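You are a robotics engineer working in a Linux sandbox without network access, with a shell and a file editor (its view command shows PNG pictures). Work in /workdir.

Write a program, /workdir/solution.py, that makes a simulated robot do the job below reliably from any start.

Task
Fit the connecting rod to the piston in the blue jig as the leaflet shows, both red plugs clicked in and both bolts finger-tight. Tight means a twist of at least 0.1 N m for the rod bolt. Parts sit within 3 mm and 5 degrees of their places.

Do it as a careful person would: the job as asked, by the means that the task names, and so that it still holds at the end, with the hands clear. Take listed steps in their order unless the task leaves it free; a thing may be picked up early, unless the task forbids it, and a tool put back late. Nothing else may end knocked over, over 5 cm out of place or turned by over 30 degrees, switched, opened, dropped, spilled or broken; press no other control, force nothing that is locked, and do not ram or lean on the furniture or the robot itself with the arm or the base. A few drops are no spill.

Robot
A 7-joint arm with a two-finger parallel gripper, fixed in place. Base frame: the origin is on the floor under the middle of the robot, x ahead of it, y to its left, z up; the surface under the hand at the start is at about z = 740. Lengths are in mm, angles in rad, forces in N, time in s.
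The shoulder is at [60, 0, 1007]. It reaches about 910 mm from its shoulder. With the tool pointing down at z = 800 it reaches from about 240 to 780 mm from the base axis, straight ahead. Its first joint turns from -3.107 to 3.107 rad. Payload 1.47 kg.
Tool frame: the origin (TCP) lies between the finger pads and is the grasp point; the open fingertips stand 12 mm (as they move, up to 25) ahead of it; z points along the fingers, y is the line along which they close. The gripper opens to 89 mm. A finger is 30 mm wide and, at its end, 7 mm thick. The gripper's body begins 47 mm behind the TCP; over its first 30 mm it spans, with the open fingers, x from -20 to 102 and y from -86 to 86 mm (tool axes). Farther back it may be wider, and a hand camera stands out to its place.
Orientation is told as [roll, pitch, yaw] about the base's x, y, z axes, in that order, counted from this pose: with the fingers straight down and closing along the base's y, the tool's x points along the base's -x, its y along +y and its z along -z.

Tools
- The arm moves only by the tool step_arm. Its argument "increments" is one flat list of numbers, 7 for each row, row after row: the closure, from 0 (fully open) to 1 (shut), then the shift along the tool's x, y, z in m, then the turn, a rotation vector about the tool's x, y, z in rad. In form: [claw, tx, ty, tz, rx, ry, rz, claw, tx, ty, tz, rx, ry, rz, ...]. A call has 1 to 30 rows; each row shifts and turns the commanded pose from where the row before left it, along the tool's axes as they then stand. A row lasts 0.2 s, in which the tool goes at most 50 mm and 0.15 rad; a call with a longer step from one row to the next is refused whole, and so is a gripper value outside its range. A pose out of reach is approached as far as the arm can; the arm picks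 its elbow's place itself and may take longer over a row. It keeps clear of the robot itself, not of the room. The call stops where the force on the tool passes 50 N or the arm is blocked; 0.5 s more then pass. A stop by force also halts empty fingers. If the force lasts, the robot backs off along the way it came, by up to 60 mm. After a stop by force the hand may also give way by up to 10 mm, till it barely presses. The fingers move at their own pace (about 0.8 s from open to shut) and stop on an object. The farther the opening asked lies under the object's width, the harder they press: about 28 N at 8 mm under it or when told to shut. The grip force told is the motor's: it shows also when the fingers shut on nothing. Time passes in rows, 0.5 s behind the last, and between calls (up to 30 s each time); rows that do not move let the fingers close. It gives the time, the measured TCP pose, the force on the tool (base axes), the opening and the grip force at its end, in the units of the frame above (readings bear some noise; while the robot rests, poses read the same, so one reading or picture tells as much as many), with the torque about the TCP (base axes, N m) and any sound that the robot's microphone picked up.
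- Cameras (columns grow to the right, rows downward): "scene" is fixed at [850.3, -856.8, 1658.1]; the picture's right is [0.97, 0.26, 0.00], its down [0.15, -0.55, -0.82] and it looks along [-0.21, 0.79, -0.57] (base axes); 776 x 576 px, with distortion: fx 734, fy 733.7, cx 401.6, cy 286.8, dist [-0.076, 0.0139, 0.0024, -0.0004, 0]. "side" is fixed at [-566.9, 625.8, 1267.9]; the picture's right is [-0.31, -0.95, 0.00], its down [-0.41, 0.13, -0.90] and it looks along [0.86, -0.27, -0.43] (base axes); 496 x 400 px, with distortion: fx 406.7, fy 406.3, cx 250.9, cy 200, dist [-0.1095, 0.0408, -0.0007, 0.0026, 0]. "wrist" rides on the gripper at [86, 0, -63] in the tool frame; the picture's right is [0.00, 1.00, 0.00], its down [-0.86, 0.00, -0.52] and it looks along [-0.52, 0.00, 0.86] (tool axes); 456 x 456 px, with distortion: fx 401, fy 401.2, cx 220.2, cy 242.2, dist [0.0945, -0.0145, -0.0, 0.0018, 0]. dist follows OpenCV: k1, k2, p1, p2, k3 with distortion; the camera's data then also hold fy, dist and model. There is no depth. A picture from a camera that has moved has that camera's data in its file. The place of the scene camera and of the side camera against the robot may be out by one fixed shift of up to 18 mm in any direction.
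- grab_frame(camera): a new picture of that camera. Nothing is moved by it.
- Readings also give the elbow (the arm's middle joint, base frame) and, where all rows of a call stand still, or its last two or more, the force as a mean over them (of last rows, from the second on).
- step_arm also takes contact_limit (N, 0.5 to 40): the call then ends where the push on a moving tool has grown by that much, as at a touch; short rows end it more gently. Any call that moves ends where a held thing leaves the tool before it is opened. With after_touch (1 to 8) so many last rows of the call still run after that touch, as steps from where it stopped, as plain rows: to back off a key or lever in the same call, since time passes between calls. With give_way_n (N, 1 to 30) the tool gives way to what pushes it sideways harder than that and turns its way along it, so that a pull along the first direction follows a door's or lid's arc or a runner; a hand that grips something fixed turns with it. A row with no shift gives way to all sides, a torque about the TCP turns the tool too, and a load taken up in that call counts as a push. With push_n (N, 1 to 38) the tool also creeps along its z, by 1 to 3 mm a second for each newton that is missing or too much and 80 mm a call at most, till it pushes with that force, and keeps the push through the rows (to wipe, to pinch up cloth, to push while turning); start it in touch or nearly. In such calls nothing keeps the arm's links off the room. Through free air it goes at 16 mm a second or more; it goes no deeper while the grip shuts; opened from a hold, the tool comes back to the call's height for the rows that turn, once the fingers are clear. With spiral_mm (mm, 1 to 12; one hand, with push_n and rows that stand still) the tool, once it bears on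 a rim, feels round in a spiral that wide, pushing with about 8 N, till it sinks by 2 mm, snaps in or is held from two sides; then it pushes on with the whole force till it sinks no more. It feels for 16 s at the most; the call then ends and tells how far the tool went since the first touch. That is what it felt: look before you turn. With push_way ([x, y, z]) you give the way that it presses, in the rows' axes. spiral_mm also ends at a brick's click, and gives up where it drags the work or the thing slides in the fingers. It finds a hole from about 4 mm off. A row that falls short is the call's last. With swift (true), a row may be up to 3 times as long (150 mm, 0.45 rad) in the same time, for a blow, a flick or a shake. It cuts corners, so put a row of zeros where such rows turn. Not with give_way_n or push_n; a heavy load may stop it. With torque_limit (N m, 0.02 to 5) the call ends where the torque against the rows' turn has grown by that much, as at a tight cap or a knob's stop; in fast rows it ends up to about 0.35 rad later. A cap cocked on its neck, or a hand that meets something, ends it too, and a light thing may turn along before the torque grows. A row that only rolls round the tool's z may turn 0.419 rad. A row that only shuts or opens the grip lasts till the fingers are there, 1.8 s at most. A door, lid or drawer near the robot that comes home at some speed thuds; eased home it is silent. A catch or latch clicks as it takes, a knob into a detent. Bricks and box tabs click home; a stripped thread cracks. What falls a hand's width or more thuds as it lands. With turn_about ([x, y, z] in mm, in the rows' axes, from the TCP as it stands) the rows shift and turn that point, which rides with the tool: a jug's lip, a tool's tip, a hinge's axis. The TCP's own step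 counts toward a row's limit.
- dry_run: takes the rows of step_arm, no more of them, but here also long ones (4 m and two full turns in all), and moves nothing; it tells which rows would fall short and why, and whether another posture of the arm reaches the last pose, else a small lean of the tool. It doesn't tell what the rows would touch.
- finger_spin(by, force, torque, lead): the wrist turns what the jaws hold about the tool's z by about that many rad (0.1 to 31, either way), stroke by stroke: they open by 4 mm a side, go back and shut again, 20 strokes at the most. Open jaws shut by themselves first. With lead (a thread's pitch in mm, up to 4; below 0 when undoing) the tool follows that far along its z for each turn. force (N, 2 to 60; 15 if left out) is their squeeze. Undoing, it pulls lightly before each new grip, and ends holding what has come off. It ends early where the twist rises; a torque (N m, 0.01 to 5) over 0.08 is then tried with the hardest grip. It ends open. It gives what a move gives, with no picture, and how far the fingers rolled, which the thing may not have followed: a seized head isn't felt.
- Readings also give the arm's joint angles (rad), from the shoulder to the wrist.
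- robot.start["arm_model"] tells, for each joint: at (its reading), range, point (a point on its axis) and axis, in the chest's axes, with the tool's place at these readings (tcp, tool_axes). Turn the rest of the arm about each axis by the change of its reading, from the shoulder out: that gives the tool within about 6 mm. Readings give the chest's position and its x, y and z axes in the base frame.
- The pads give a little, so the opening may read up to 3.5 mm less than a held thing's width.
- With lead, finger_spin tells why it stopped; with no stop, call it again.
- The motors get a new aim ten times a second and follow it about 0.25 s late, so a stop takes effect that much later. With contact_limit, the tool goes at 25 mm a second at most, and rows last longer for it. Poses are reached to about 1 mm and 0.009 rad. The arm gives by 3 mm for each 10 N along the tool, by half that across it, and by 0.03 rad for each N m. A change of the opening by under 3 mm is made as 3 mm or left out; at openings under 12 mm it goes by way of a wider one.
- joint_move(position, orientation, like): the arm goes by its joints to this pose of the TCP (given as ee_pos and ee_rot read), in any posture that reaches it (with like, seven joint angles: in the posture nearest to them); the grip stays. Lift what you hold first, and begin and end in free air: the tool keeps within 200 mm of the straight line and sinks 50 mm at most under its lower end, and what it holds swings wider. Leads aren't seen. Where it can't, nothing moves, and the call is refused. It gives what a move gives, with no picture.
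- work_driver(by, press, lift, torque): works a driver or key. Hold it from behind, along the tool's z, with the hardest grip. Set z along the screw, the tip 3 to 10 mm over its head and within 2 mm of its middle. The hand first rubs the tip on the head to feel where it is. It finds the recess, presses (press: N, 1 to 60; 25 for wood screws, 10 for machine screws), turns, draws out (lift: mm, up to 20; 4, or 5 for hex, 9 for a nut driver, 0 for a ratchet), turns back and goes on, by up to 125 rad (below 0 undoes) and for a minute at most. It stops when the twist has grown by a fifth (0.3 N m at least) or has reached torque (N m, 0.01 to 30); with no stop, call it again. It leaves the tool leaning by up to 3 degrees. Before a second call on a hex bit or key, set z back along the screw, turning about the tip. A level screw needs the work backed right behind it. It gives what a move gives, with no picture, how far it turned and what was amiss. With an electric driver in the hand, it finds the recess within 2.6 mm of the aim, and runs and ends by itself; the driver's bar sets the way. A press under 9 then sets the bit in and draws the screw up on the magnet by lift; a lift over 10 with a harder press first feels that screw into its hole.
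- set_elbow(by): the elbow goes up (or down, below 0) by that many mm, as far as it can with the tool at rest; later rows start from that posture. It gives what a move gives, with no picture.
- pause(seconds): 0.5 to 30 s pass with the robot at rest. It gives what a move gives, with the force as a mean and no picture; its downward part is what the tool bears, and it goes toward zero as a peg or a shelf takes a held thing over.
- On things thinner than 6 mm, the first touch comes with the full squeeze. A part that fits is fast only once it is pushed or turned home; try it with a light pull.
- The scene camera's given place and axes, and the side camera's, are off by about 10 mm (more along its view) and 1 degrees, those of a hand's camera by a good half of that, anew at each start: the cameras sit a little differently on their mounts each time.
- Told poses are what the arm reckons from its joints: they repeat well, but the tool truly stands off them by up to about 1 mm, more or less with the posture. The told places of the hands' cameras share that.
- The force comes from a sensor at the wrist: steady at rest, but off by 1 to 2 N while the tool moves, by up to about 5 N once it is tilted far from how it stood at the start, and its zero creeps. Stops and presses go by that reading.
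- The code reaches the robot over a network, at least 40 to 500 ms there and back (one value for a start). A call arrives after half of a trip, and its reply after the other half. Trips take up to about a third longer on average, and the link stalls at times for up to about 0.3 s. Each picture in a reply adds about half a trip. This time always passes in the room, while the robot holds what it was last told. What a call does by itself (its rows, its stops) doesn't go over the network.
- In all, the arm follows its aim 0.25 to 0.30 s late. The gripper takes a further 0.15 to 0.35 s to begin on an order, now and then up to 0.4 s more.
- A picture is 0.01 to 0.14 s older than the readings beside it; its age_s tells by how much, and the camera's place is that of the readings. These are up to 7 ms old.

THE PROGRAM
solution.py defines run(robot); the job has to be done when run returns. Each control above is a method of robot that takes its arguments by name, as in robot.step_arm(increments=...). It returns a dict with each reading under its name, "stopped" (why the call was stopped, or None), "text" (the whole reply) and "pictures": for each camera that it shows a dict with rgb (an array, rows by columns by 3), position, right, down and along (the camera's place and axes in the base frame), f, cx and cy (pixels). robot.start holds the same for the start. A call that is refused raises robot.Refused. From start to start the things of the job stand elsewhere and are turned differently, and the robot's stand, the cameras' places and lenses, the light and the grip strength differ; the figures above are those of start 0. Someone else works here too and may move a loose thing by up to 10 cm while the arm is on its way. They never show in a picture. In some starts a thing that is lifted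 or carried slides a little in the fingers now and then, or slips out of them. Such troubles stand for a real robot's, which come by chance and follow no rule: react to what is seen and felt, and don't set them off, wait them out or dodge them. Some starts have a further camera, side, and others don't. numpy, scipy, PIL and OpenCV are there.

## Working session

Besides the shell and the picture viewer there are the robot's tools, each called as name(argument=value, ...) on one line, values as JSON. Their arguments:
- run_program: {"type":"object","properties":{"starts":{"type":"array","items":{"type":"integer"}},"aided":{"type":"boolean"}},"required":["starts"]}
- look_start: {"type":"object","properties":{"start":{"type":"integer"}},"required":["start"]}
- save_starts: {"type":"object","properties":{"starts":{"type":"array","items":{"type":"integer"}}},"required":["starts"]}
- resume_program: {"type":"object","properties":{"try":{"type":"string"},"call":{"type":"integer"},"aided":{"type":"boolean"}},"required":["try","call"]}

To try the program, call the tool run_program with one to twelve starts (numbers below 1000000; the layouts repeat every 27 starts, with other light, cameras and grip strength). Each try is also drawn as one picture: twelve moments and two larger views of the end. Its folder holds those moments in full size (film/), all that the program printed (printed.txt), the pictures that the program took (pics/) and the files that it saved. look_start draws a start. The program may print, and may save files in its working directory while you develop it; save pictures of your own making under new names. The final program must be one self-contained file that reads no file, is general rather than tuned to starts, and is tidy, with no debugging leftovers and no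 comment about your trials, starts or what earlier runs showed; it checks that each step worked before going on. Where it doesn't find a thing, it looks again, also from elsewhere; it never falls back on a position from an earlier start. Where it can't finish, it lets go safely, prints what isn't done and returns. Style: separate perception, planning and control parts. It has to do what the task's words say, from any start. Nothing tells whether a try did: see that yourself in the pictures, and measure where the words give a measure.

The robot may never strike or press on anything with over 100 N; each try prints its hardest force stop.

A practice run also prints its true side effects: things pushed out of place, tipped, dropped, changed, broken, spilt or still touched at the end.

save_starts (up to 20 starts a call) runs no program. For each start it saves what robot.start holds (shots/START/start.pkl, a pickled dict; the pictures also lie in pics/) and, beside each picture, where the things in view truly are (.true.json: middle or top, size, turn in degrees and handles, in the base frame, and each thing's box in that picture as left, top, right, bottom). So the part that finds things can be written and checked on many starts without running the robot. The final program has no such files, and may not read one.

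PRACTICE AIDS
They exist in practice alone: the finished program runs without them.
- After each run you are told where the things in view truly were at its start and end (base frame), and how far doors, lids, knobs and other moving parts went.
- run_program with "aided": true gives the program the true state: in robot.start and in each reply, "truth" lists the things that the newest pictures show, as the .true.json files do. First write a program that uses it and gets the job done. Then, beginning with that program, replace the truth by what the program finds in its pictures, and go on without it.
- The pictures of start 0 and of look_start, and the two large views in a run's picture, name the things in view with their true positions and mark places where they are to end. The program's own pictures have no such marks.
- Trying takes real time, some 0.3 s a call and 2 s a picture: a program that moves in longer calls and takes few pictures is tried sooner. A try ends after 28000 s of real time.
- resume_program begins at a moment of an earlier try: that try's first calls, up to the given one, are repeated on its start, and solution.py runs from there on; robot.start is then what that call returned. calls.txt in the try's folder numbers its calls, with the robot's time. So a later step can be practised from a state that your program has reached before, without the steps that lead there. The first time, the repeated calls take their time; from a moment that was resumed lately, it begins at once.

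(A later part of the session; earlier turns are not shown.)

```bash
cd /workdir && ls && cat src/d5_parts.py && wc -l src/*.py
```

```text
D4.npy
chk.py
dev.py
devlib.py
e1.py
e10.py
e11.py
e12.py
e13.py
e14.py
e15.py
e16.py
e17.py
e2.py
e3.py
e4.py
e5.py
e6.py
e7.py
e8.py
e9.py
e_bold.py
e_tip.py
ed.py
f1.py
f2.py
f3.py
f4.py
f5.py
fd.py
fitdims.py
harness.py
jig1.pkl
jig4.pkl
lib.py
lib0.py
log.txt
m1.py
m10.py
m2.py
m3.py
m4.py
m5.py
m6.py
m7.py
m8.py
m9.py
meas.py
mk.sh
mont.py
old
pics
pics.py
roll.py
runs
shots
show.py
slips.py
solution.py
src
start0
sum.py
t0.py
t1.py
t10.py
t11.py
t12.py
t13.py
t14.py
t15.py
t16.py
t17.py
t18.py
t19.py
t2.py
t20.py
t21.py
t22.py
t23.py
t24.py
t25.py
t26.py
t27.py
t28.py
t29.py
t3.py
t30.py
t31.py
t32.py
t33.py
t34.py
t35.py
t36.py
t37.py
t38.py
t39.py
t4.py
t40.py
t41.py
t42.py
t43.py
t44.py
t45.py
t46.py
t47.py
t48.py
t49.py
t5.py
t50.py
t51.py
t52.py
t53.py
t6.py
t60.py
t61.py
t62.py
t63.py
t64.py
t65.py
t66.py
t67.py
t68.py
t69.py
t7.py
t70.py
t71.py
t72.py
t73.py
t74.py
t75.py
t8.py
t9.py
t_kin.py
tr.py
truthlib.py
v
x1.py
x2.py
x3.py
x4.py
x5.py
x6.py
x7.py
x8.py
def stir_of(chart, clues):
    """Where on the chart the views agree that something unknown lies, from 0 to 1."""
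    disc, stirs = cv2.getStructuringElement(cv2.MORPH_ELLIPSE, (15, 15)), []
    for clue in clues:
        colourful = np.maximum(likeness(clue.tints, "red", 0.3), likeness(clue.tints, "yellow", 0.3))
        stir = np.maximum(clue.edges.max(0), colourful)
        stirs.append(cv2.GaussianBlur(cv2.morphologyEx(stir, cv2.MORPH_CLOSE, disc), (0, 0), 2))
    views, masks = [clue.view for clue in clues], [clue.open for clue in clues]
    found = []
    for height in (6, 15, 26):
        layers = chart.layers(views, stirs, masks, height)
        found.append(middle_values(layers, 0.25) * (np.isfinite(layers).sum(0) > 1))
    return cv2.GaussianBlur(np.max(found, axis=0), (0, 0), 1)


def colour_error(part, clues):
    """How far the middle tint of the pixels that the part would cover is from its own."""
    tints = np.concatenate([clue.tints[clue.view.silhouette([part]) & clue.open] for clue in clues])
    return np.linalg.norm(np.median(tints, axis=0) - TINTS[part.kind.colour]) if len(tints) else 0.0


def shows_colour(clues, spot, colour):
    around = (spot + grid(span(-14, 14, 2), span(-14, 14, 2), [12]))[None]
    shares = [np.mean(likeness(sample(clue.tints, clue.view.project(around)), colour, 0.3) > 0.6) for clue in clues]
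    return np.median(shares) > 0.04


def convincing(kind):
    """The share of its edges that has to show, for a part to be believed.

    Its colour may speak for it, and of a sleeve often little but the bore stands out from the bench.
    """
    return 0.31 if kind.colour == "grey" and kind is not SLEEVE else 0.27


def possible(part, others, jig):
    """Whether a part could lie as it was found: on the bench, resting on something, and not charted already."""
    skin = apply(part.T, part.kind.skin)
    sunk = min(body.mesh.distance(apply(inv(body.T), skin), 5).min() for body in others)
    known = any(body.mesh is part.mesh and np.linalg.norm(body.middle - part.middle) < 5 for body in others)
    return -2.5 < sunk < 3 and not known and in_box(apply(inv(jig), part.middle)[:2], *BENCH)


def credit(part, lacking):
    """By how much a part that has just been found shows better than it has to: the odder it is, the more is asked."""
    odd = not part.lying and part.kind.colour not in ("red", "yellow")
    return part.share - convincing(part.kind) - 0.07 * odd - 0.15 * (lacking[part.kind] <= 0)


def recognise(spot, clues, others, floors, jig, lacking):
    """The parts that could explain the clues near the spot, lying on or between the floors."""
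    views, guesses = [clue.view for clue in clues], []
    for kind in STOCK:
        if (kind is not ROD or lacking[ROD] > 0) and shows_colour(clues, spot, kind.colour):
            reach, step = (56, 4) if kind is ROD else (min(kind.mesh.radius, 36), 2)
            shifts = grid(span(-reach, reach, step), span(-reach, reach, step), floors)
            shifts = shifts[np.hypot(*shifts[:, :2].T) <= reach]
            found = [best_shift(Part(kind, shifted(T, spot)), clues[:4], others, shifts) for T in kind.lies]
            guesses += [(support, Part(kind, T)) for support, T in sorted(found, key=lambda guess: -guess[0])[:3]]
    parts = [measured(part, views, others, jig[2, 3], (6, 4, 2, 2))
             for _, part in sorted(guesses, key=lambda guess: -guess[0])[:9]]
    return [part for part in parts if possible(part, others, jig) and colour_error(part, clues) < 0.3]


def find_parts(chart, views, white, solid, flat, lacking):
    """The parts that the views show besides the known bodies, and the unexplained spots, the likeliest first.

    Faint traces are followed only while parts are lacking.
    """
    clues = {view: Clues(view, white, solid, flat) for view in views}
    stir, found, doubts = stir_of(chart, list(clues.values())), [], []
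    lacking = collections.Counter(lacking)
    while stir.max() > (0.3 if +lacking else 0.55) and len(doubts) < (14 if +lacking else 3):
        spot, others = chart.points[np.unravel_index(np.argmax(stir), stir.shape)], [*solid, *flat, *found]
        stir[np.linalg.norm(chart.points - spot, axis=2) < 16] = 0
        near = [clues[view] for view in nearest_views(views, spot + 12 * Z, others, 6)]
        raised = any(body.mesh.distance(apply(inv(body.T), spot + 6 * Z), 40) < 40
                     for body in flat if body.mesh is not BENCH_TOP)
        floors = (0, 4, 8, 11.5) if raised else (0,)
        parts = recognise(spot, near, others, floors, chart.jig, lacking) if len(near) > 1 else []
        credible = [part for part in parts if credit(part, lacking) > 0]
        if not credible:
            doubts.append((max([part.share for part in parts if lacking[part.kind] > 0] + [0.17]), spot))
            continue
        part = max(credible, key=lambda part: (part.share - 0.24) * part.length)
        found.append(part)
        lacking[part.kind] -= 1
        for height in (5, 15, 26):
            stir[part.mesh.distance(apply(inv(part.T), chart.points + height * Z), 20) < 18] = 0
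        for clue in clues.values():
            clue.explain(part)
    return found, [spot for _, spot in sorted(doubts, key=lambda doubt: -doubt[0])]


   126 src/a_geom.py
   163 src/b_mesh.py
   251 src/c_models.py
   172 src/d1_view.py
   116 src/d2_fit.py
    90 src/d3_jig.py
   147 src/d4_fixtures.py
    94 src/d5_parts.py
   109 src/d6_scene.py
    93 src/p1_kin.py
   122 src/p2_room.py
   130 src/p3_route.py
   172 src/p4_grasp.py
   241 src/p4b_rough.py
   144 src/p4c_transfer.py
    62 src/p5_seats.py
    49 src/p6_look.py
   163 src/q1_arm.py
   104 src/q2_lookout.py
   222 src/q3_handler.py
   246 src/q4_job.py
  3016 total
```

```bash
cd /workdir && cat mk.sh dev.py sum.py && cat t75.py
```

```text
# mk.sh [RUN CALL [STEPS [experiment.py]]] : dev build, optionally resuming from a saved state
cat src/*.py dev.py > solution.py
if [ -n "$1" ]; then echo "RESUME='$(ls -d /workdir/runs/$1*/state_$2.pkl | tail -1)'; STEPS=${3:-20}" >> solution.py; fi
if [ -n "$4" ]; then cat $4 >> solution.py; fi



# ---- development only ----
import pickle,json,time,traceback,sys
LOG=open('log.txt','w'); SHOTS=[]; G={'J':np.eye(4),'calls':0,'clock':0,'depth':0}; START={}; T00=time.time()
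np.set_printoptions(precision=2,suppress=True,linewidth=170)
def L(*a): LOG.write('  '*G['depth']+' '.join(map(str,a))+'\n'); LOG.flush()
def rel(J,T):
    D=inv(J)@T; return '%s r%s'%(D[:3,3].round(1),np.degrees(rotvec(D[:3,:3])).round(1))
def at(p): return apply(inv(G['J']),p).round(1)
def desc(T):
    D=inv(G['J'])@T; return '%s tilt %.0f lean %.0f cam %.0f'%(D[:3,3].round(1),np.degrees(np.arccos(np.clip(-D[2,2],-1,1))),np.degrees(np.arcsin(D[2,1])),np.degrees(heading(D[:3,0])))
def pdesc(p): return '%s %s %s %.2f'%(p.kind.name,at(p.T[:3,3]),'lying' if p.lying else 'z%s'%(G['J'][:3,:3].T@p.T[:3,2]).round(2),p.share)
def wrap(owner,name,after=None,before=None,nest=False):
    f=getattr(owner,name) if owner else globals()[name]
    def g(*a,**k):
        pre=before(*a,**k) if before else None
        G['depth']+=nest; t=time.process_time()
        try: r=f(*a,**k)
        finally: G['depth']-=nest
        G['dt']=time.process_time()-t
        try: after and after(r,pre,*a,**k)
        except SystemError: raise
        except Exception as e: L('log error',name,repr(e))
        return r
    setattr(owner,name,g) if owner else globals().__setitem__(name,g)
def shot(v,_,arm,mount):
    f=sys._getframe(2); tag=[]
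    while f and len(tag)<2:
        if f.f_code.co_name not in('picture','<listcomp>','g','tour','close_look'): tag.append(f.f_code.co_name)
        f=f.f_back
    v.tag='%d %s'%(len(SHOTS),' '.join(tag)); v.n=len(SHOTS)
    SHOTS.append(dict(jpg=cv2.imencode('.png',v.rgb)[1],lens=dict(f=v.focal[0],fy=v.focal[1],cx=v.centre[0],cy=v.centre[1],dist=v.dist,position=v.told[:3,3],right=v.told[:3,0],down=v.told[:3,1],along=v.told[:3,2]),tag=v.tag,tool=v.tool,opening=v.opening,mount=mount,truth=G.get('truth'),call=G['calls'],
        bodies=[(next(k for k,m in MESHES.items() if m is b.mesh),b.T) for b in G['lookout'].scene.bodies()] if G.get('lookout') and G['lookout'].scene else [], load=G.get('handler') and G['handler'].load and (G['handler'].load.kind.name,G['handler'].load.hold)))
MESHES={'jig':JIG,'piston':PISTON,'stand':STAND,'wide':WIDE_BOARD,'narrow':NARROW_BOARD,'leaflet':LEAFLET,**{k.name:k.mesh for k in STOCK}}
def N(): return '[c%d p%d]'%(G['calls'],len(SHOTS)-1)
def st(a): return '%s F%s op %.1f %s'%(at(a.T[:3,3]),(a.force@G['J'][:3,:3]).round(1),a.opening,(a.stopped or '').split(': ')[-1][:45])
wrap(Arm,'picture',shot)
def noted(r,_,a,reply):
    G['clock']=reply.get('clock',0); G['moment']=reply.get('moment')
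    for l in reply.get('text','').split('\n'):
        if l.startswith('heard'): L('***',l,N())
wrap(Arm,'_note',noted)
wrap(Arm,'slide',lambda r,_,a,goal,step,touch: r or L('touch',touch,st(a),'to go %.1f'%gap(a.T,goal)[0],N()))
wrap(Arm,'feel_in',lambda r,p,a,way,f,s: L('spiral',f,s,'moved',((a.T[:3,3]-p)@G['J'][:3,:3]).round(1),st(a),N()),lambda a,*k:a.T[:3,3])
wrap(Arm,'screw',lambda r,_,a,*k: L('screw',r,G.get('rolled'),st(a),N()))
wrap(Arm,'stroke',lambda r,p,a,*k: L('stroke',r,'q7 %.2f'%a.q[6],st(a),'%.1f s real %.0f'%(G['clock']-p[0],time.time()-p[1])),lambda *a:(G['clock'],time.time()))
wrap(Arm,'true_up',lambda r,p,a: (p[0]>.8 or p[1]>.012) and L('true_up %.1f %.3f -> %.1f %.3f'%(*p,*gap(a.T,a.aim))),lambda a:gap(a.T,a.aim))
wrap(Router,'route',lambda r,_,*a: (r is None or G['dt']>1.5) and L('route',''.join('L' if l[2] else 'J' for l in r) if r else None,'%.0fs'%G['dt']))
wrap(Lookout,'__init__',lambda r,_,s,a: G.update(lookout=s)); wrap(Handler,'__init__',lambda r,_,s,*a: G.update(handler=s))
wrap(Scene,'__init__',lambda r,_,s,jig: G.update(J=jig))
wrap(None,'calibrated',lambda r,_,m,j,V,*a: len(V)>4 and L('cal',rel(j,r[1]),'mount',rel(np.eye(4),r[0]),len(V)))
wrap(Scene,'chart_fixtures',lambda r,_,s,V: L('fixtures',*['%s %s'%(k,at(b.T[:3,3]).round()[:2]) for k,b in s.fixtures.items()],'%.0fs'%G['dt']))
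wrap(Scene,'review',lambda r,p,s,V: L('review',len(V),'new:','; '.join(pdesc(x) for x in s.loose if x not in p),'doubts',[at(x).round()[:2].tolist() for x in r],'lacking',[k.name for k in s.lacking()],'%.0fs'%G['dt'],N()),lambda s,V:list(s.loose),True)
wrap(Scene,'confirm',lambda r,p,s,part,V: L('confirm',r,pdesc(part),'by %.1f mm %.1f deg'%tuple(np.array(part.kind.misfit(p,part.T))*[1,57.3]),N()),lambda s,part,V:part.T)
wrap(Lookout,'search',None,lambda s,k,around=None: L('search',k and k.name,None if around is None else at(around)),True)
for n_ in('by_grips','anyhow'): wrap(Transfer,n_,lambda r,_,t,n_=n_: L('plan' if n_=='by_grips' else 'ROUGH',r and (desc(r[0].tool),'w %.1f op %.0f'%(r[0].width,r[0].opening),'' if r[1] is t.place.seat else 'STAGE %s'%at(r[1].T[:3,3])),'%.0fs'%G['dt']))
wrap(None,'plan_shove',lambda r,*a: L('SHOVE',pdesc(a[2]),r and (desc(r[1]),r[0].opening,(r[3]@G['J'][:3,:2]).round()),'%.0fs'%G['dt']))
wrap(Handler,'pick',lambda r,p,h,part,V,v: L('picked op %.1f refit %.1f mm %.1f deg'%(h.arm.opening,*np.array(part.kind.misfit(inv(v.hold),inv(h.load.hold)))*[1,57.3]),N()),lambda h,part,*a:part.T)
wrap(Handler,'carry',lambda v,_,h,seat: L('carried',desc(v.tool),'gap',v.gap,'op',v.opening,N()))
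wrap(None,'shell_roll',lambda r,_,seat,*a: L('ROLL %.1f'%math.degrees(r),TR(SHELL,apply(seat.T,SHELL.mesh.middle)),'%.0fs'%G['dt'],N()))
wrap(None,'in_hand',lambda r,_,part,view,*a: L('pads %.2f'%r.share,(drift(inv(view.tool)@r.T,inv(view.tool)@part.T,part.mesh.middle)*[1,1,1,57.3,57.3,57.3]).round(1)[::2][:2],'%.1f deg'%(57.3*drift(inv(view.tool)@r.T,inv(view.tool)@part.T,part.mesh.middle)[4]),TR(part.kind,r.middle),'p%d'%view.n))
wrap(None,'common_shift',lambda r,*a: L('jig seen',(r@G['J'][:3,:3]).round(1)))
wrap(Handler,'advance',lambda r,_,h,*a: L('advanced short %.1f'%r,st(h.arm),N()))
wrap(Handler,'leave',lambda r,_,h,*a: L('left',st(h.arm),N()))
wrap(Handler,'recover',None,lambda h: h.load and L('recover',st(h.arm),N()))
wrap(None,'seated',lambda r,_,seat,*a: L('check %.2f'%r.share,rel(pose(seat.T[:3,3],G['J'][:3,:3]),pose(r.T[:3,3],r.T[:3,:3]@seat.T[:3,:3].T@G['J'][:3,:3])),TR(seat.kind,r.middle),N()))
NAMES={ROD:'connecting rod',CAP:'rod bearing cap',PIN:'gudgeon pin',SHELL:'bearing shell',CORE:'yellow transit core',SLEEVE:'dowel sleeve',PLUG:'red pin plug',BOLT:'rod bolt'}
def TR(kind,p):
    c=[t for t in G.get('truth') or [] if t['name']==NAMES[kind]]
    if not c: return ''
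    t=min(c,key=lambda t:np.linalg.norm(t['centre']-p)); return 'true %s tilt %s'%(((t['centre']-p)@G['J'][:3,:3]).round(0),t.get('tilt'))
def FINAL():
    s=G['lookout'].scene
    if s and G.get('seen'): L('FINAL',*['%s %s/%s;'%(n,((t['centre']-p.middle)@G['J'][:3,:3]).round(0).astype(int),t.get('tilt')) for n,p in s.fitted.items() for t in sorted([t for t in G['seen'].get(NAMES[p.kind],[])],key=lambda t:np.linalg.norm(t['centre']-p.middle))[:1] if p.kind in(SHELL,CORE,PIN)])
def fitting(j,name,seat,b):
    G['depth']=0; L('==',name,b,N(),'clock %.0f real %.0f cpu %.0f'%(G['clock'],time.time()-T00,time.process_time()))
    pickle.dump(dict(state=snapshot(j)),open('state_%d.pkl'%G['calls'],'wb'))
def snapshot(j):
    s=j.scene; P=lambda p:(p.kind.name,p.T,p.share,p.lying)
    return dict(jig=s.jig,white=s.white,mount=j.lookout.mount,fixtures={k:b.T for k,b in s.fixtures.items()},loose=[P(p) for p in s.loose],fitted={k:P(p) for k,p in s.fitted.items()},to_do=list(j.to_do),aim=j.arm.aim,asked=j.arm.asked,start=START)
wrap(Job,'fit',None,fitting,True)
def setback(r,_,s,*a):
    L('!!!',*a,N()); G['fails']=G.get('fails',0)+1
    if 'is to be seen' in a[0] or G['fails']>14: raise SystemError('dev stop')
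wrap(Setback,'__init__',setback)
_run=run
def print(*a,**k):
    import builtins; builtins.print(*a,**k); e=sys.exc_info()[1]
    if e is not None and not isinstance(e,(Setback,SystemError)): L('CRASH',traceback.format_exc())
def run(robot):
    START.update({k:v for k,v in robot.start.items() if k!='pictures'}); G['truth']=robot.start.get('truth')
    def spy(f):
        def g(**k):
            if time.time()-G.setdefault('t0',time.time())>globals().get('LIMIT',5000): raise SystemError('dev stop')
            G['calls']+=1; r=f(**k); G['truth']=r.get('truth',G['truth']); G['rolled']=r.get('fingers rolled')
            for t in r.get('truth') or []:
                if t['name']=='bearing shell' and np.linalg.norm(at(np.array(t['centre']))-[0,0,209])<6 and t['tilt']!=G.get('tilt'):
                    G['tilt']=t['tilt']; L('TILT',180-t['tilt'],sys._getframe(2).f_code.co_name,sys._getframe(3).f_code.co_name,N())
            for n in {t['name'] for t in r.get('truth') or []}: G.setdefault('seen',{})[n]=[t for t in r['truth'] if t['name']==n]
            return r
        return g
    for n in('step_arm','joint_move','grab_frame','finger_spin'): setattr(robot,n,spy(getattr(robot,n)))
    try:
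        if 'RESUME' not in globals(): _run(robot)
        else:
            S=pickle.load(open(RESUME,'rb'))['state']; START.update(S['start']); K={k.name:k for k in STOCK}; G['calls']=int(RESUME.split('_')[-1][:-4])
            r=robot.pause(seconds=.5); robot.start={**S['start'],**r,'pictures':robot.grab_frame(camera='wrist')['pictures']}
            def P(n,*a): return Part(K[n],*a)
            arm=Arm(robot); arm.aim,arm.asked=(S['aim'],S['asked']) if gap(arm.T,S['aim'])[0]<4 else (arm.T,arm.opening); lo=Lookout(arm); lo.mount=S['mount']; lo.camera.T=lo.camera.told@lo.mount; s=lo.scene=Scene(S['jig']); s.white=S['white']
            s.fixtures={k:Body(MESHES[k.split()[0]],T) for k,T in S['fixtures'].items()}; s.loose=[P(*p) for p in S['loose']]; s.fitted={k:P(*p) for k,p in S['fitted'].items()}
            job=Job(arm,lo); job.to_do={k:v for k,v in job.seats.items() if k in S['to_do'][:STEPS]}; globals().get('experiment',lambda j:0)(job); job.work(); job.withdraw(); print('left',list(job.to_do))
    except SystemError: print('dev stop')
    except Exception as e: L(traceback.format_exc()); print('CRASH',repr(e))
    finally:
        G['depth']=0; FINAL(); L('end',N(),'clock %.0f real %.0f cpu %.0f'%(G['clock'],time.time()-T00,time.process_time()))
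        pickle.dump(dict(shots=SHOTS,start=START,jig=G['J'],mount=G['lookout'].mount),open('shots.pkl','wb'))
wrap(None,'is_stuck',lambda r,_,s,p: G['dt']>6 and L('SHOVE? stuck',r,pdesc(p),'%.0fs'%G['dt']))
wrap(Handler,'holds_firmly',lambda r,_,h: r or L('!!! not firm',gap(h.load.hold,h.load.origin.hold),N()))
# sum.py RUNPREFIX : anomalies of each try
import sys,glob,re
for d in sorted(sum((glob.glob(f'/workdir/runs/{a}*') for a in sys.argv[1:]),[]),key=lambda d:(d.split('/')[-1][:3],int(re.findall(r'start(\d+)',d)[0]))):
    try: ls=open(d+'/log.txt').read().splitlines()
    except OSError: continue
    st=int(re.findall(r'start(\d+)',d)[0]); print('#',d.split('/')[-1],'L%d'%(st%27)); step=''
    for l in ls:
        s=l.strip()
        if s.startswith('=='): step=' '.join(s.split('[')[0].split()[1:-1])
        elif s.startswith(('!!!','ROUGH','SHOVE','FINAL','end','Trace','search')) or ('***' in s and 'snap' not in s) or 'Error' in s: print('  ',step+':' if s[:3] not in('FIN','end') else '',re.sub(r'\s+',' ',s)[:170])
import lib
from lib import *
orig=lib.recognise; REJ=[]
def rec(spot,clues,others,floors,jig,lacking):
    P=orig(spot,clues,others,floors,jig,lacking)
    if P and not any(credit(p,lacking)>0 for p in P):
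        p=max(P,key=lambda p:credit(p,lacking)); REJ.append((credit(p,lacking),p.kind.name,p.share,apply(inv(jig),p.middle).round()[:2]))
    return P
lib.recognise=rec
for run in sys.argv[1:]:
    d,V=load(run); f=sorted(glob.glob(f'runs/{run}*/state_*.pkl'),key=lambda f:int(f.split('_')[-1][:-4]))[0]; kin,s=restore(run,int(f.split('_')[-1][:-4])); V=V[:25]; J=s.jig
    old=[p for p in s.loose if p.kind is not ROD]; s.loose=[p for p in s.loose if p.kind is ROD]; REJ.clear(); t=time.time()
    STOCK[BOLT]=3; STOCK[SLEEVE]=3
    doubts=s.review(V)
    new=[p for p in s.loose if p.kind is not ROD]
    same=lambda a,b:a.kind is b.kind and np.linalg.norm(a.middle-b.middle)<4
    D=lambda p:'%s %s %.2f'%(p.kind.name,apply(inv(J),p.middle).round(),p.share)
    print(run,len(new),'missed',[D(p) for p in old if not any(same(p,n) for n in new)],'extra',[D(p) for p in new if not any(same(p,n) for n in old)],'min',D(min(new,key=lambda p:p.share)),'rej',['%.2f %s %.2f %s'%r for r in sorted(REJ,key=lambda r:-r[0])[:2]],'%.0fs'%(time.time()-t),flush=True)
```

```bash
cd /workdir && cat src/d6_scene.py src/q2_lookout.py
```

```text
def clamped(kind, local, hold):
    """The hold once the jaws have shut on a part that stood at local: they centre it and leave it only its swivel."""
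    middle = apply(local, kind.mesh.middle) * [1, 0, 1]
    R = turn(Y * rotvec((local @ hold)[:3, :3])[1]) @ hold[:3, :3].T
    return inv(pose(middle - R @ kind.mesh.middle, R))


def between_pads(part, view, others, searching=False):
    """The part as the view shows it, if it can only have slid or swivelled between the pads."""
    axes, local = view.tool[:3, :3], apply(inv(view.tool) @ part.T, part.mesh.points)
    beyond = np.hypot(np.maximum(np.abs(local[:, 0]) - 14, 0), np.maximum(local[:, 2] - fingertip(view.opening) + 1, 0))
    pivot = np.average(part.mesh.points, axis=0, weights=np.exp(-beyond))
    moves = grid((-5, 0, 5), [0], span(-4, 11, 5), [0], span(-0.45, 0.45, 0.15), [0]) if searching else np.zeros((1, 6))
    starts = [stepped(part.T, np.kron(np.eye(2), axes) @ move, pivot) for move in moves]
    return best_fit(part.kind, starts, [view], others, spread([0.6, 0.3, 0.6, 0.004, 0.04, 0.004], axes), pivot=pivot)


def in_hand(part, view, others):
    """The held part as the view shows it: off its place only across the line of sight, unless it has clearly slid."""
    axes = frame_from(unit(part.middle - view.position), view.tool[:3, 1])
    plain = best_fit(part.kind, [part.T], [view], others, spread([2, 0.3, 0.05, 0.002, 0.002, 0.002], axes))
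    slid = between_pads(part, view, others)
    if slid.share < 0.3:
        wider = between_pads(part, view, others, True)
        slid = wider if wider.share > max(slid.share + 0.1, 0.38) else slid
    seen = slid if slid.share > 1.14 * plain.share else plain
    return seen if seen.share > 0.2 else part


def seated(seat, views, others, play=0.4):
    """The part in or over its seat as the views show it; in doubt, it is taken to be in."""
    within = best_fit(seat.kind, [seat.T], views, others, spread([play, play, 0.4, 0.01, 0.01, 0.01]), (4, 2, 2))
    raised = [seat.short(rise) for rise in (0, 3, 6, 10)]
    anyhow = best_fit(seat.kind, raised, views, others, spread([2, 2, 3, 0.1, 0.1, 0.1]))
    return within if within.share > 0.92 * anyhow.share else anyhow


def shell_roll(seat, views, others):
    """How far a shell stands turned about the bore's axis."""
    freedom = spread([1.5, 0.4, 0.4, 0.04, 0.004, 0.01], seat.T[:3, :3])
    starts = [Body(SHELL.mesh, seat.T @ spin(X, rad(roll))) for roll in span(-21, 21, 3)]
    fits = [Body(SHELL.mesh, fitted(start, views, others, freedom, (3, 2, 2), np.zeros(3))) for start in starts]
    best = max(fits, key=lambda fit: evidence(fit, views, others, 0.8)[0])
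    return rotvec((inv(seat.T) @ best.T)[:3, :3])[0]


def common_shift(bodies, view, others):
    """The small shift of all the bodies that lays their edges best on those of the view."""
    outlines = [Outline(view, body, [*(other for other in others if other is not body), *view.fingers])
                for body in bodies]
    rows = [(outline.pull, *outline.search(4), outline.weights) for outline in outlines]
    return settle(*map(np.concatenate, zip(*rows)), np.eye(3) / 0.5 ** 2, np.zeros(3), 4)[0]


class Scene:
    """What is known of the bench: the jig, the fixtures, the loose parts and, by their seats, the fitted ones."""

    def __init__(self, jig):
        self.jig, self.white = jig, np.zeros(2)
        self.jig_body, self.piston = Body(JIG, jig), Body(PISTON, jig)
        self.fixtures, self.loose, self.fitted, self.rod_fell = {}, [], {}, False

    def bodies(self, *without):
        known = [self.jig_body, self.piston, *self.fixtures.values(), *self.loose, *self.fitted.values()]
        return [body for body in known if body not in without]

    def obstacles(self, *without):
        unseen = [] if "leaflet" in self.fixtures else [Body(LEFT_END, self.jig)]
        return [*self.bodies(*without), *unseen, Body(ROOM, self.jig)]

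    def lacking(self):
        known = collections.Counter(part.kind for part in [*self.loose, *self.fitted.values()])
        return collections.Counter(STOCK) - known

    def chart_fixtures(self, views):
        self.white, found = find_fixtures(self.jig, views)
        self.fixtures.update(found)
        if "stand" in self.fixtures and self.lacking()[ROD]:
            self.loose.append(Part(ROD, self.fixtures["stand"].T @ pose((0, 0, STAND_HEIGHT))))

    def confirm(self, part, views):
        """Fits a loose part to the views, or forgets it if they don't show it; tells which."""
        found = measured(part, views, self.bodies(part), self.jig[2, 3])
        if found.share < convincing(part.kind):
            self.loose.remove(part)
            return False
        part.T, part.share, part.lying = found.T, found.share, found.lying
        return True

    def review(self, views):
        """Brings the loose parts up to date with the views; gives the spots that stay unexplained."""
        if len(views) < 2:
            return []
        for part in [part for part in self.loose if part.kind is not ROD or self.rod_fell]:
            near = nearest_views(views, part.middle, self.bodies(part), 5)
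            if len(near) > 1:
                self.confirm(part, near)
        flat = [self.jig_body, Body(BENCH_TOP, self.jig), *(b for b in self.fixtures.values() if b.mesh is not LEAFLET)]
        found, doubts = find_parts(Chart(self.jig), views, self.white, self.bodies(*flat), flat, self.lacking())
        self.loose += found
        return doubts

    def candidates(self, seat):
        """The loose parts that could fill the seat: the surest first, and of these the one turned most like it."""
        parts = sorted((part for part in self.loose if part.kind is seat.kind), key=lambda part: -part.share)
        wanted = STOCK[seat.kind] - sum(part.kind is seat.kind for part in self.fitted.values())
        return sorted(parts[:wanted], key=lambda part: seat.kind.misfit(part.T, seat.T)[1]) + parts[wanted:]


class Lookout:
    """Takes the wrist camera to where it is needed, and keeps the scene up to date."""

    def __init__(self, arm):
        self.arm, self.mount, self.scene = arm, np.eye(4), None
        self.camera = View(arm.robot.start["pictures"]["wrist"], arm.T, arm.opening)

    def picture(self):
        self.camera = self.arm.picture(self.mount)
        return self.camera

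    def tour(self, obstacles, points, screens, targets, distances, want, most, slants=(0, 20, 40)):
        """Pictures, aimed at the targets from the distances, that show each of the points from `want` sides."""
        space, camera, views = Space(self.arm.kinematics, obstacles), copy.copy(self.camera), []
        camera.opening = self.arm.opening
        options = viewpoints(space, camera, targets, distances, slants)
        for T, q in plan_looks(camera, self.arm.q, options, points, screens, np.mean(distances[:2]), want, most):
            with contextlib.suppress(Setback):
                self.arm.travel(obstacles, T, q)
                views.append(self.picture())
        return views

    def close_look(self, body, count=2, slants=(20, 40)):
        scene = self.scene
        points = apply(body.T, thinned(body.mesh.points, body.mesh.radius))
        distances = np.array([170, 230, 310]) + max(body.mesh.radius - 35, 0)
        return self.tour(scene.obstacles(), points, scene.bodies(body), [body.middle], distances, count, count, slants)

    def _look_round_for_jig(self):
        kinematics = self.arm.kinematics
        for face in sorted(span(-1.5, 1.5, 0.5), key=lambda face: abs(face - self.arm.q[0])):
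            q = np.array([face, -0.3, 0, 1.7, 0, np.pi - 1.4, 0])
            self.arm.travel([], kinematics.forward(q)[0][0], q)
            jig = rough_jig([self.picture()])
            if jig is not None:
                return jig
        raise Setback("the blue jig is nowhere to be seen")

    def _look_over_bench(self, jig, obstacles, screens):
        return self.tour(obstacles, apply(jig, grid(span(-460, 600, 40), span(-160, 140, 50), [10])), screens,
                         apply(jig, grid(span(-400, 500, 100), (0, 70), [0])), (330, 400), 3.5, 16)

    def survey(self, use_fixed_cameras):
        """Finds the jig, the true place of the wrist camera, and all that stands on the bench."""
        pictures, self.mount = self.arm.robot.start["pictures"], np.eye(4)
        jig = rough_jig([View(picture) for picture in pictures.values()]) if use_fixed_cameras else None
        jig = self._look_round_for_jig() if jig is None else jig
        corners, middle = thinned(JIG.points, 50), np.array([0, 0, 70])
        views = self.tour([Body(UNSEEN, jig)], apply(jig, corners), [], [apply(jig, middle)], (300, 380), 4, 4)
        jig = rough_jig(views)
        if jig is None:
            raise Setback("the blue jig is not where it seemed to be")
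        self.mount, jig = first_calibration(jig, views)
        views += self._look_over_bench(jig, [Body(UNSEEN, jig)], [Body(JIG, jig)])
        self.mount, jig = calibrated(self.mount, jig, views, (6, 4, 2, 2))
        scene = Scene(jig)
        scene.chart_fixtures(views)
        if jig_evidence(jig, views) < 0.28 or "stand" not in scene.fixtures:
            raise Setback("the pictures of the jig and the rod's stand do not agree")
        close = self.tour([*scene.obstacles(), Body(LOW_THINGS, jig)], apply(jig, corners),
                          scene.bodies(scene.jig_body), apply(jig, grid([0], [0], (60, 165))), (150, 200), 4, 5,
                          (20, 40, 60))
        self.mount, jig = calibrated(self.mount, jig, views + close, (4, 2, 2))
        self.scene = Scene(jig)
        self.scene.chart_fixtures(views + close)
        self._follow_up(self.scene.review(views + close))

    def _follow_up(self, doubts, kind=None):
        """Looks closely at unexplained spots, as long as parts (of the kind) are lacking."""
        for spot in doubts[:4]:
            if self.scene.lacking()[kind] if kind else self.scene.lacking():
                self.scene.review(self.close_look(Part(PIN, pose(spot + 12 * Z)), 3))

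    def search(self, kind, around=None):
        """Looks for parts of a kind: near a place, or else all over the bench."""
        scene = self.scene
        obstacles = [*scene.obstacles(), Body(LOW_THINGS, scene.jig)]
        if around is None:
            views = self._look_over_bench(scene.jig, obstacles, scene.bodies())
            scene.chart_fixtures(views)
        else:
            middle = apply(inv(scene.jig), around) * [1, 1, 0] + 10 * Z
            points = middle + grid(span(-120, 120, 30), span(-120, 120, 30), [0])
            points = points[in_box(points[:, :2], *BENCH) & (np.linalg.norm(points - middle, axis=1) < 125)]
            targets = apply(scene.jig, middle + grid((-50, 0, 50), (-50, 0, 50), [0]))
            views = self.tour(obstacles, apply(scene.jig, points), scene.bodies(), targets, (280, 350), 3.5, 6)
        self._follow_up(scene.review(views), kind)

    def locate(self, seat):
        """A loose part for the seat, freshly measured, and the views of it."""
        scene, searched = self.scene, False
        for _ in range(6):
            if scene.candidates(seat):
                part = scene.candidates(seat)[0]
                views = self.close_look(part)
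                if not views or scene.confirm(part, views):
                    return part, views
                self.search(seat.kind, part.middle)
            elif not searched:
                self.search(seat.kind)
                searched = True
        raise Setback(f"no {seat.kind.name} is to be seen")
```

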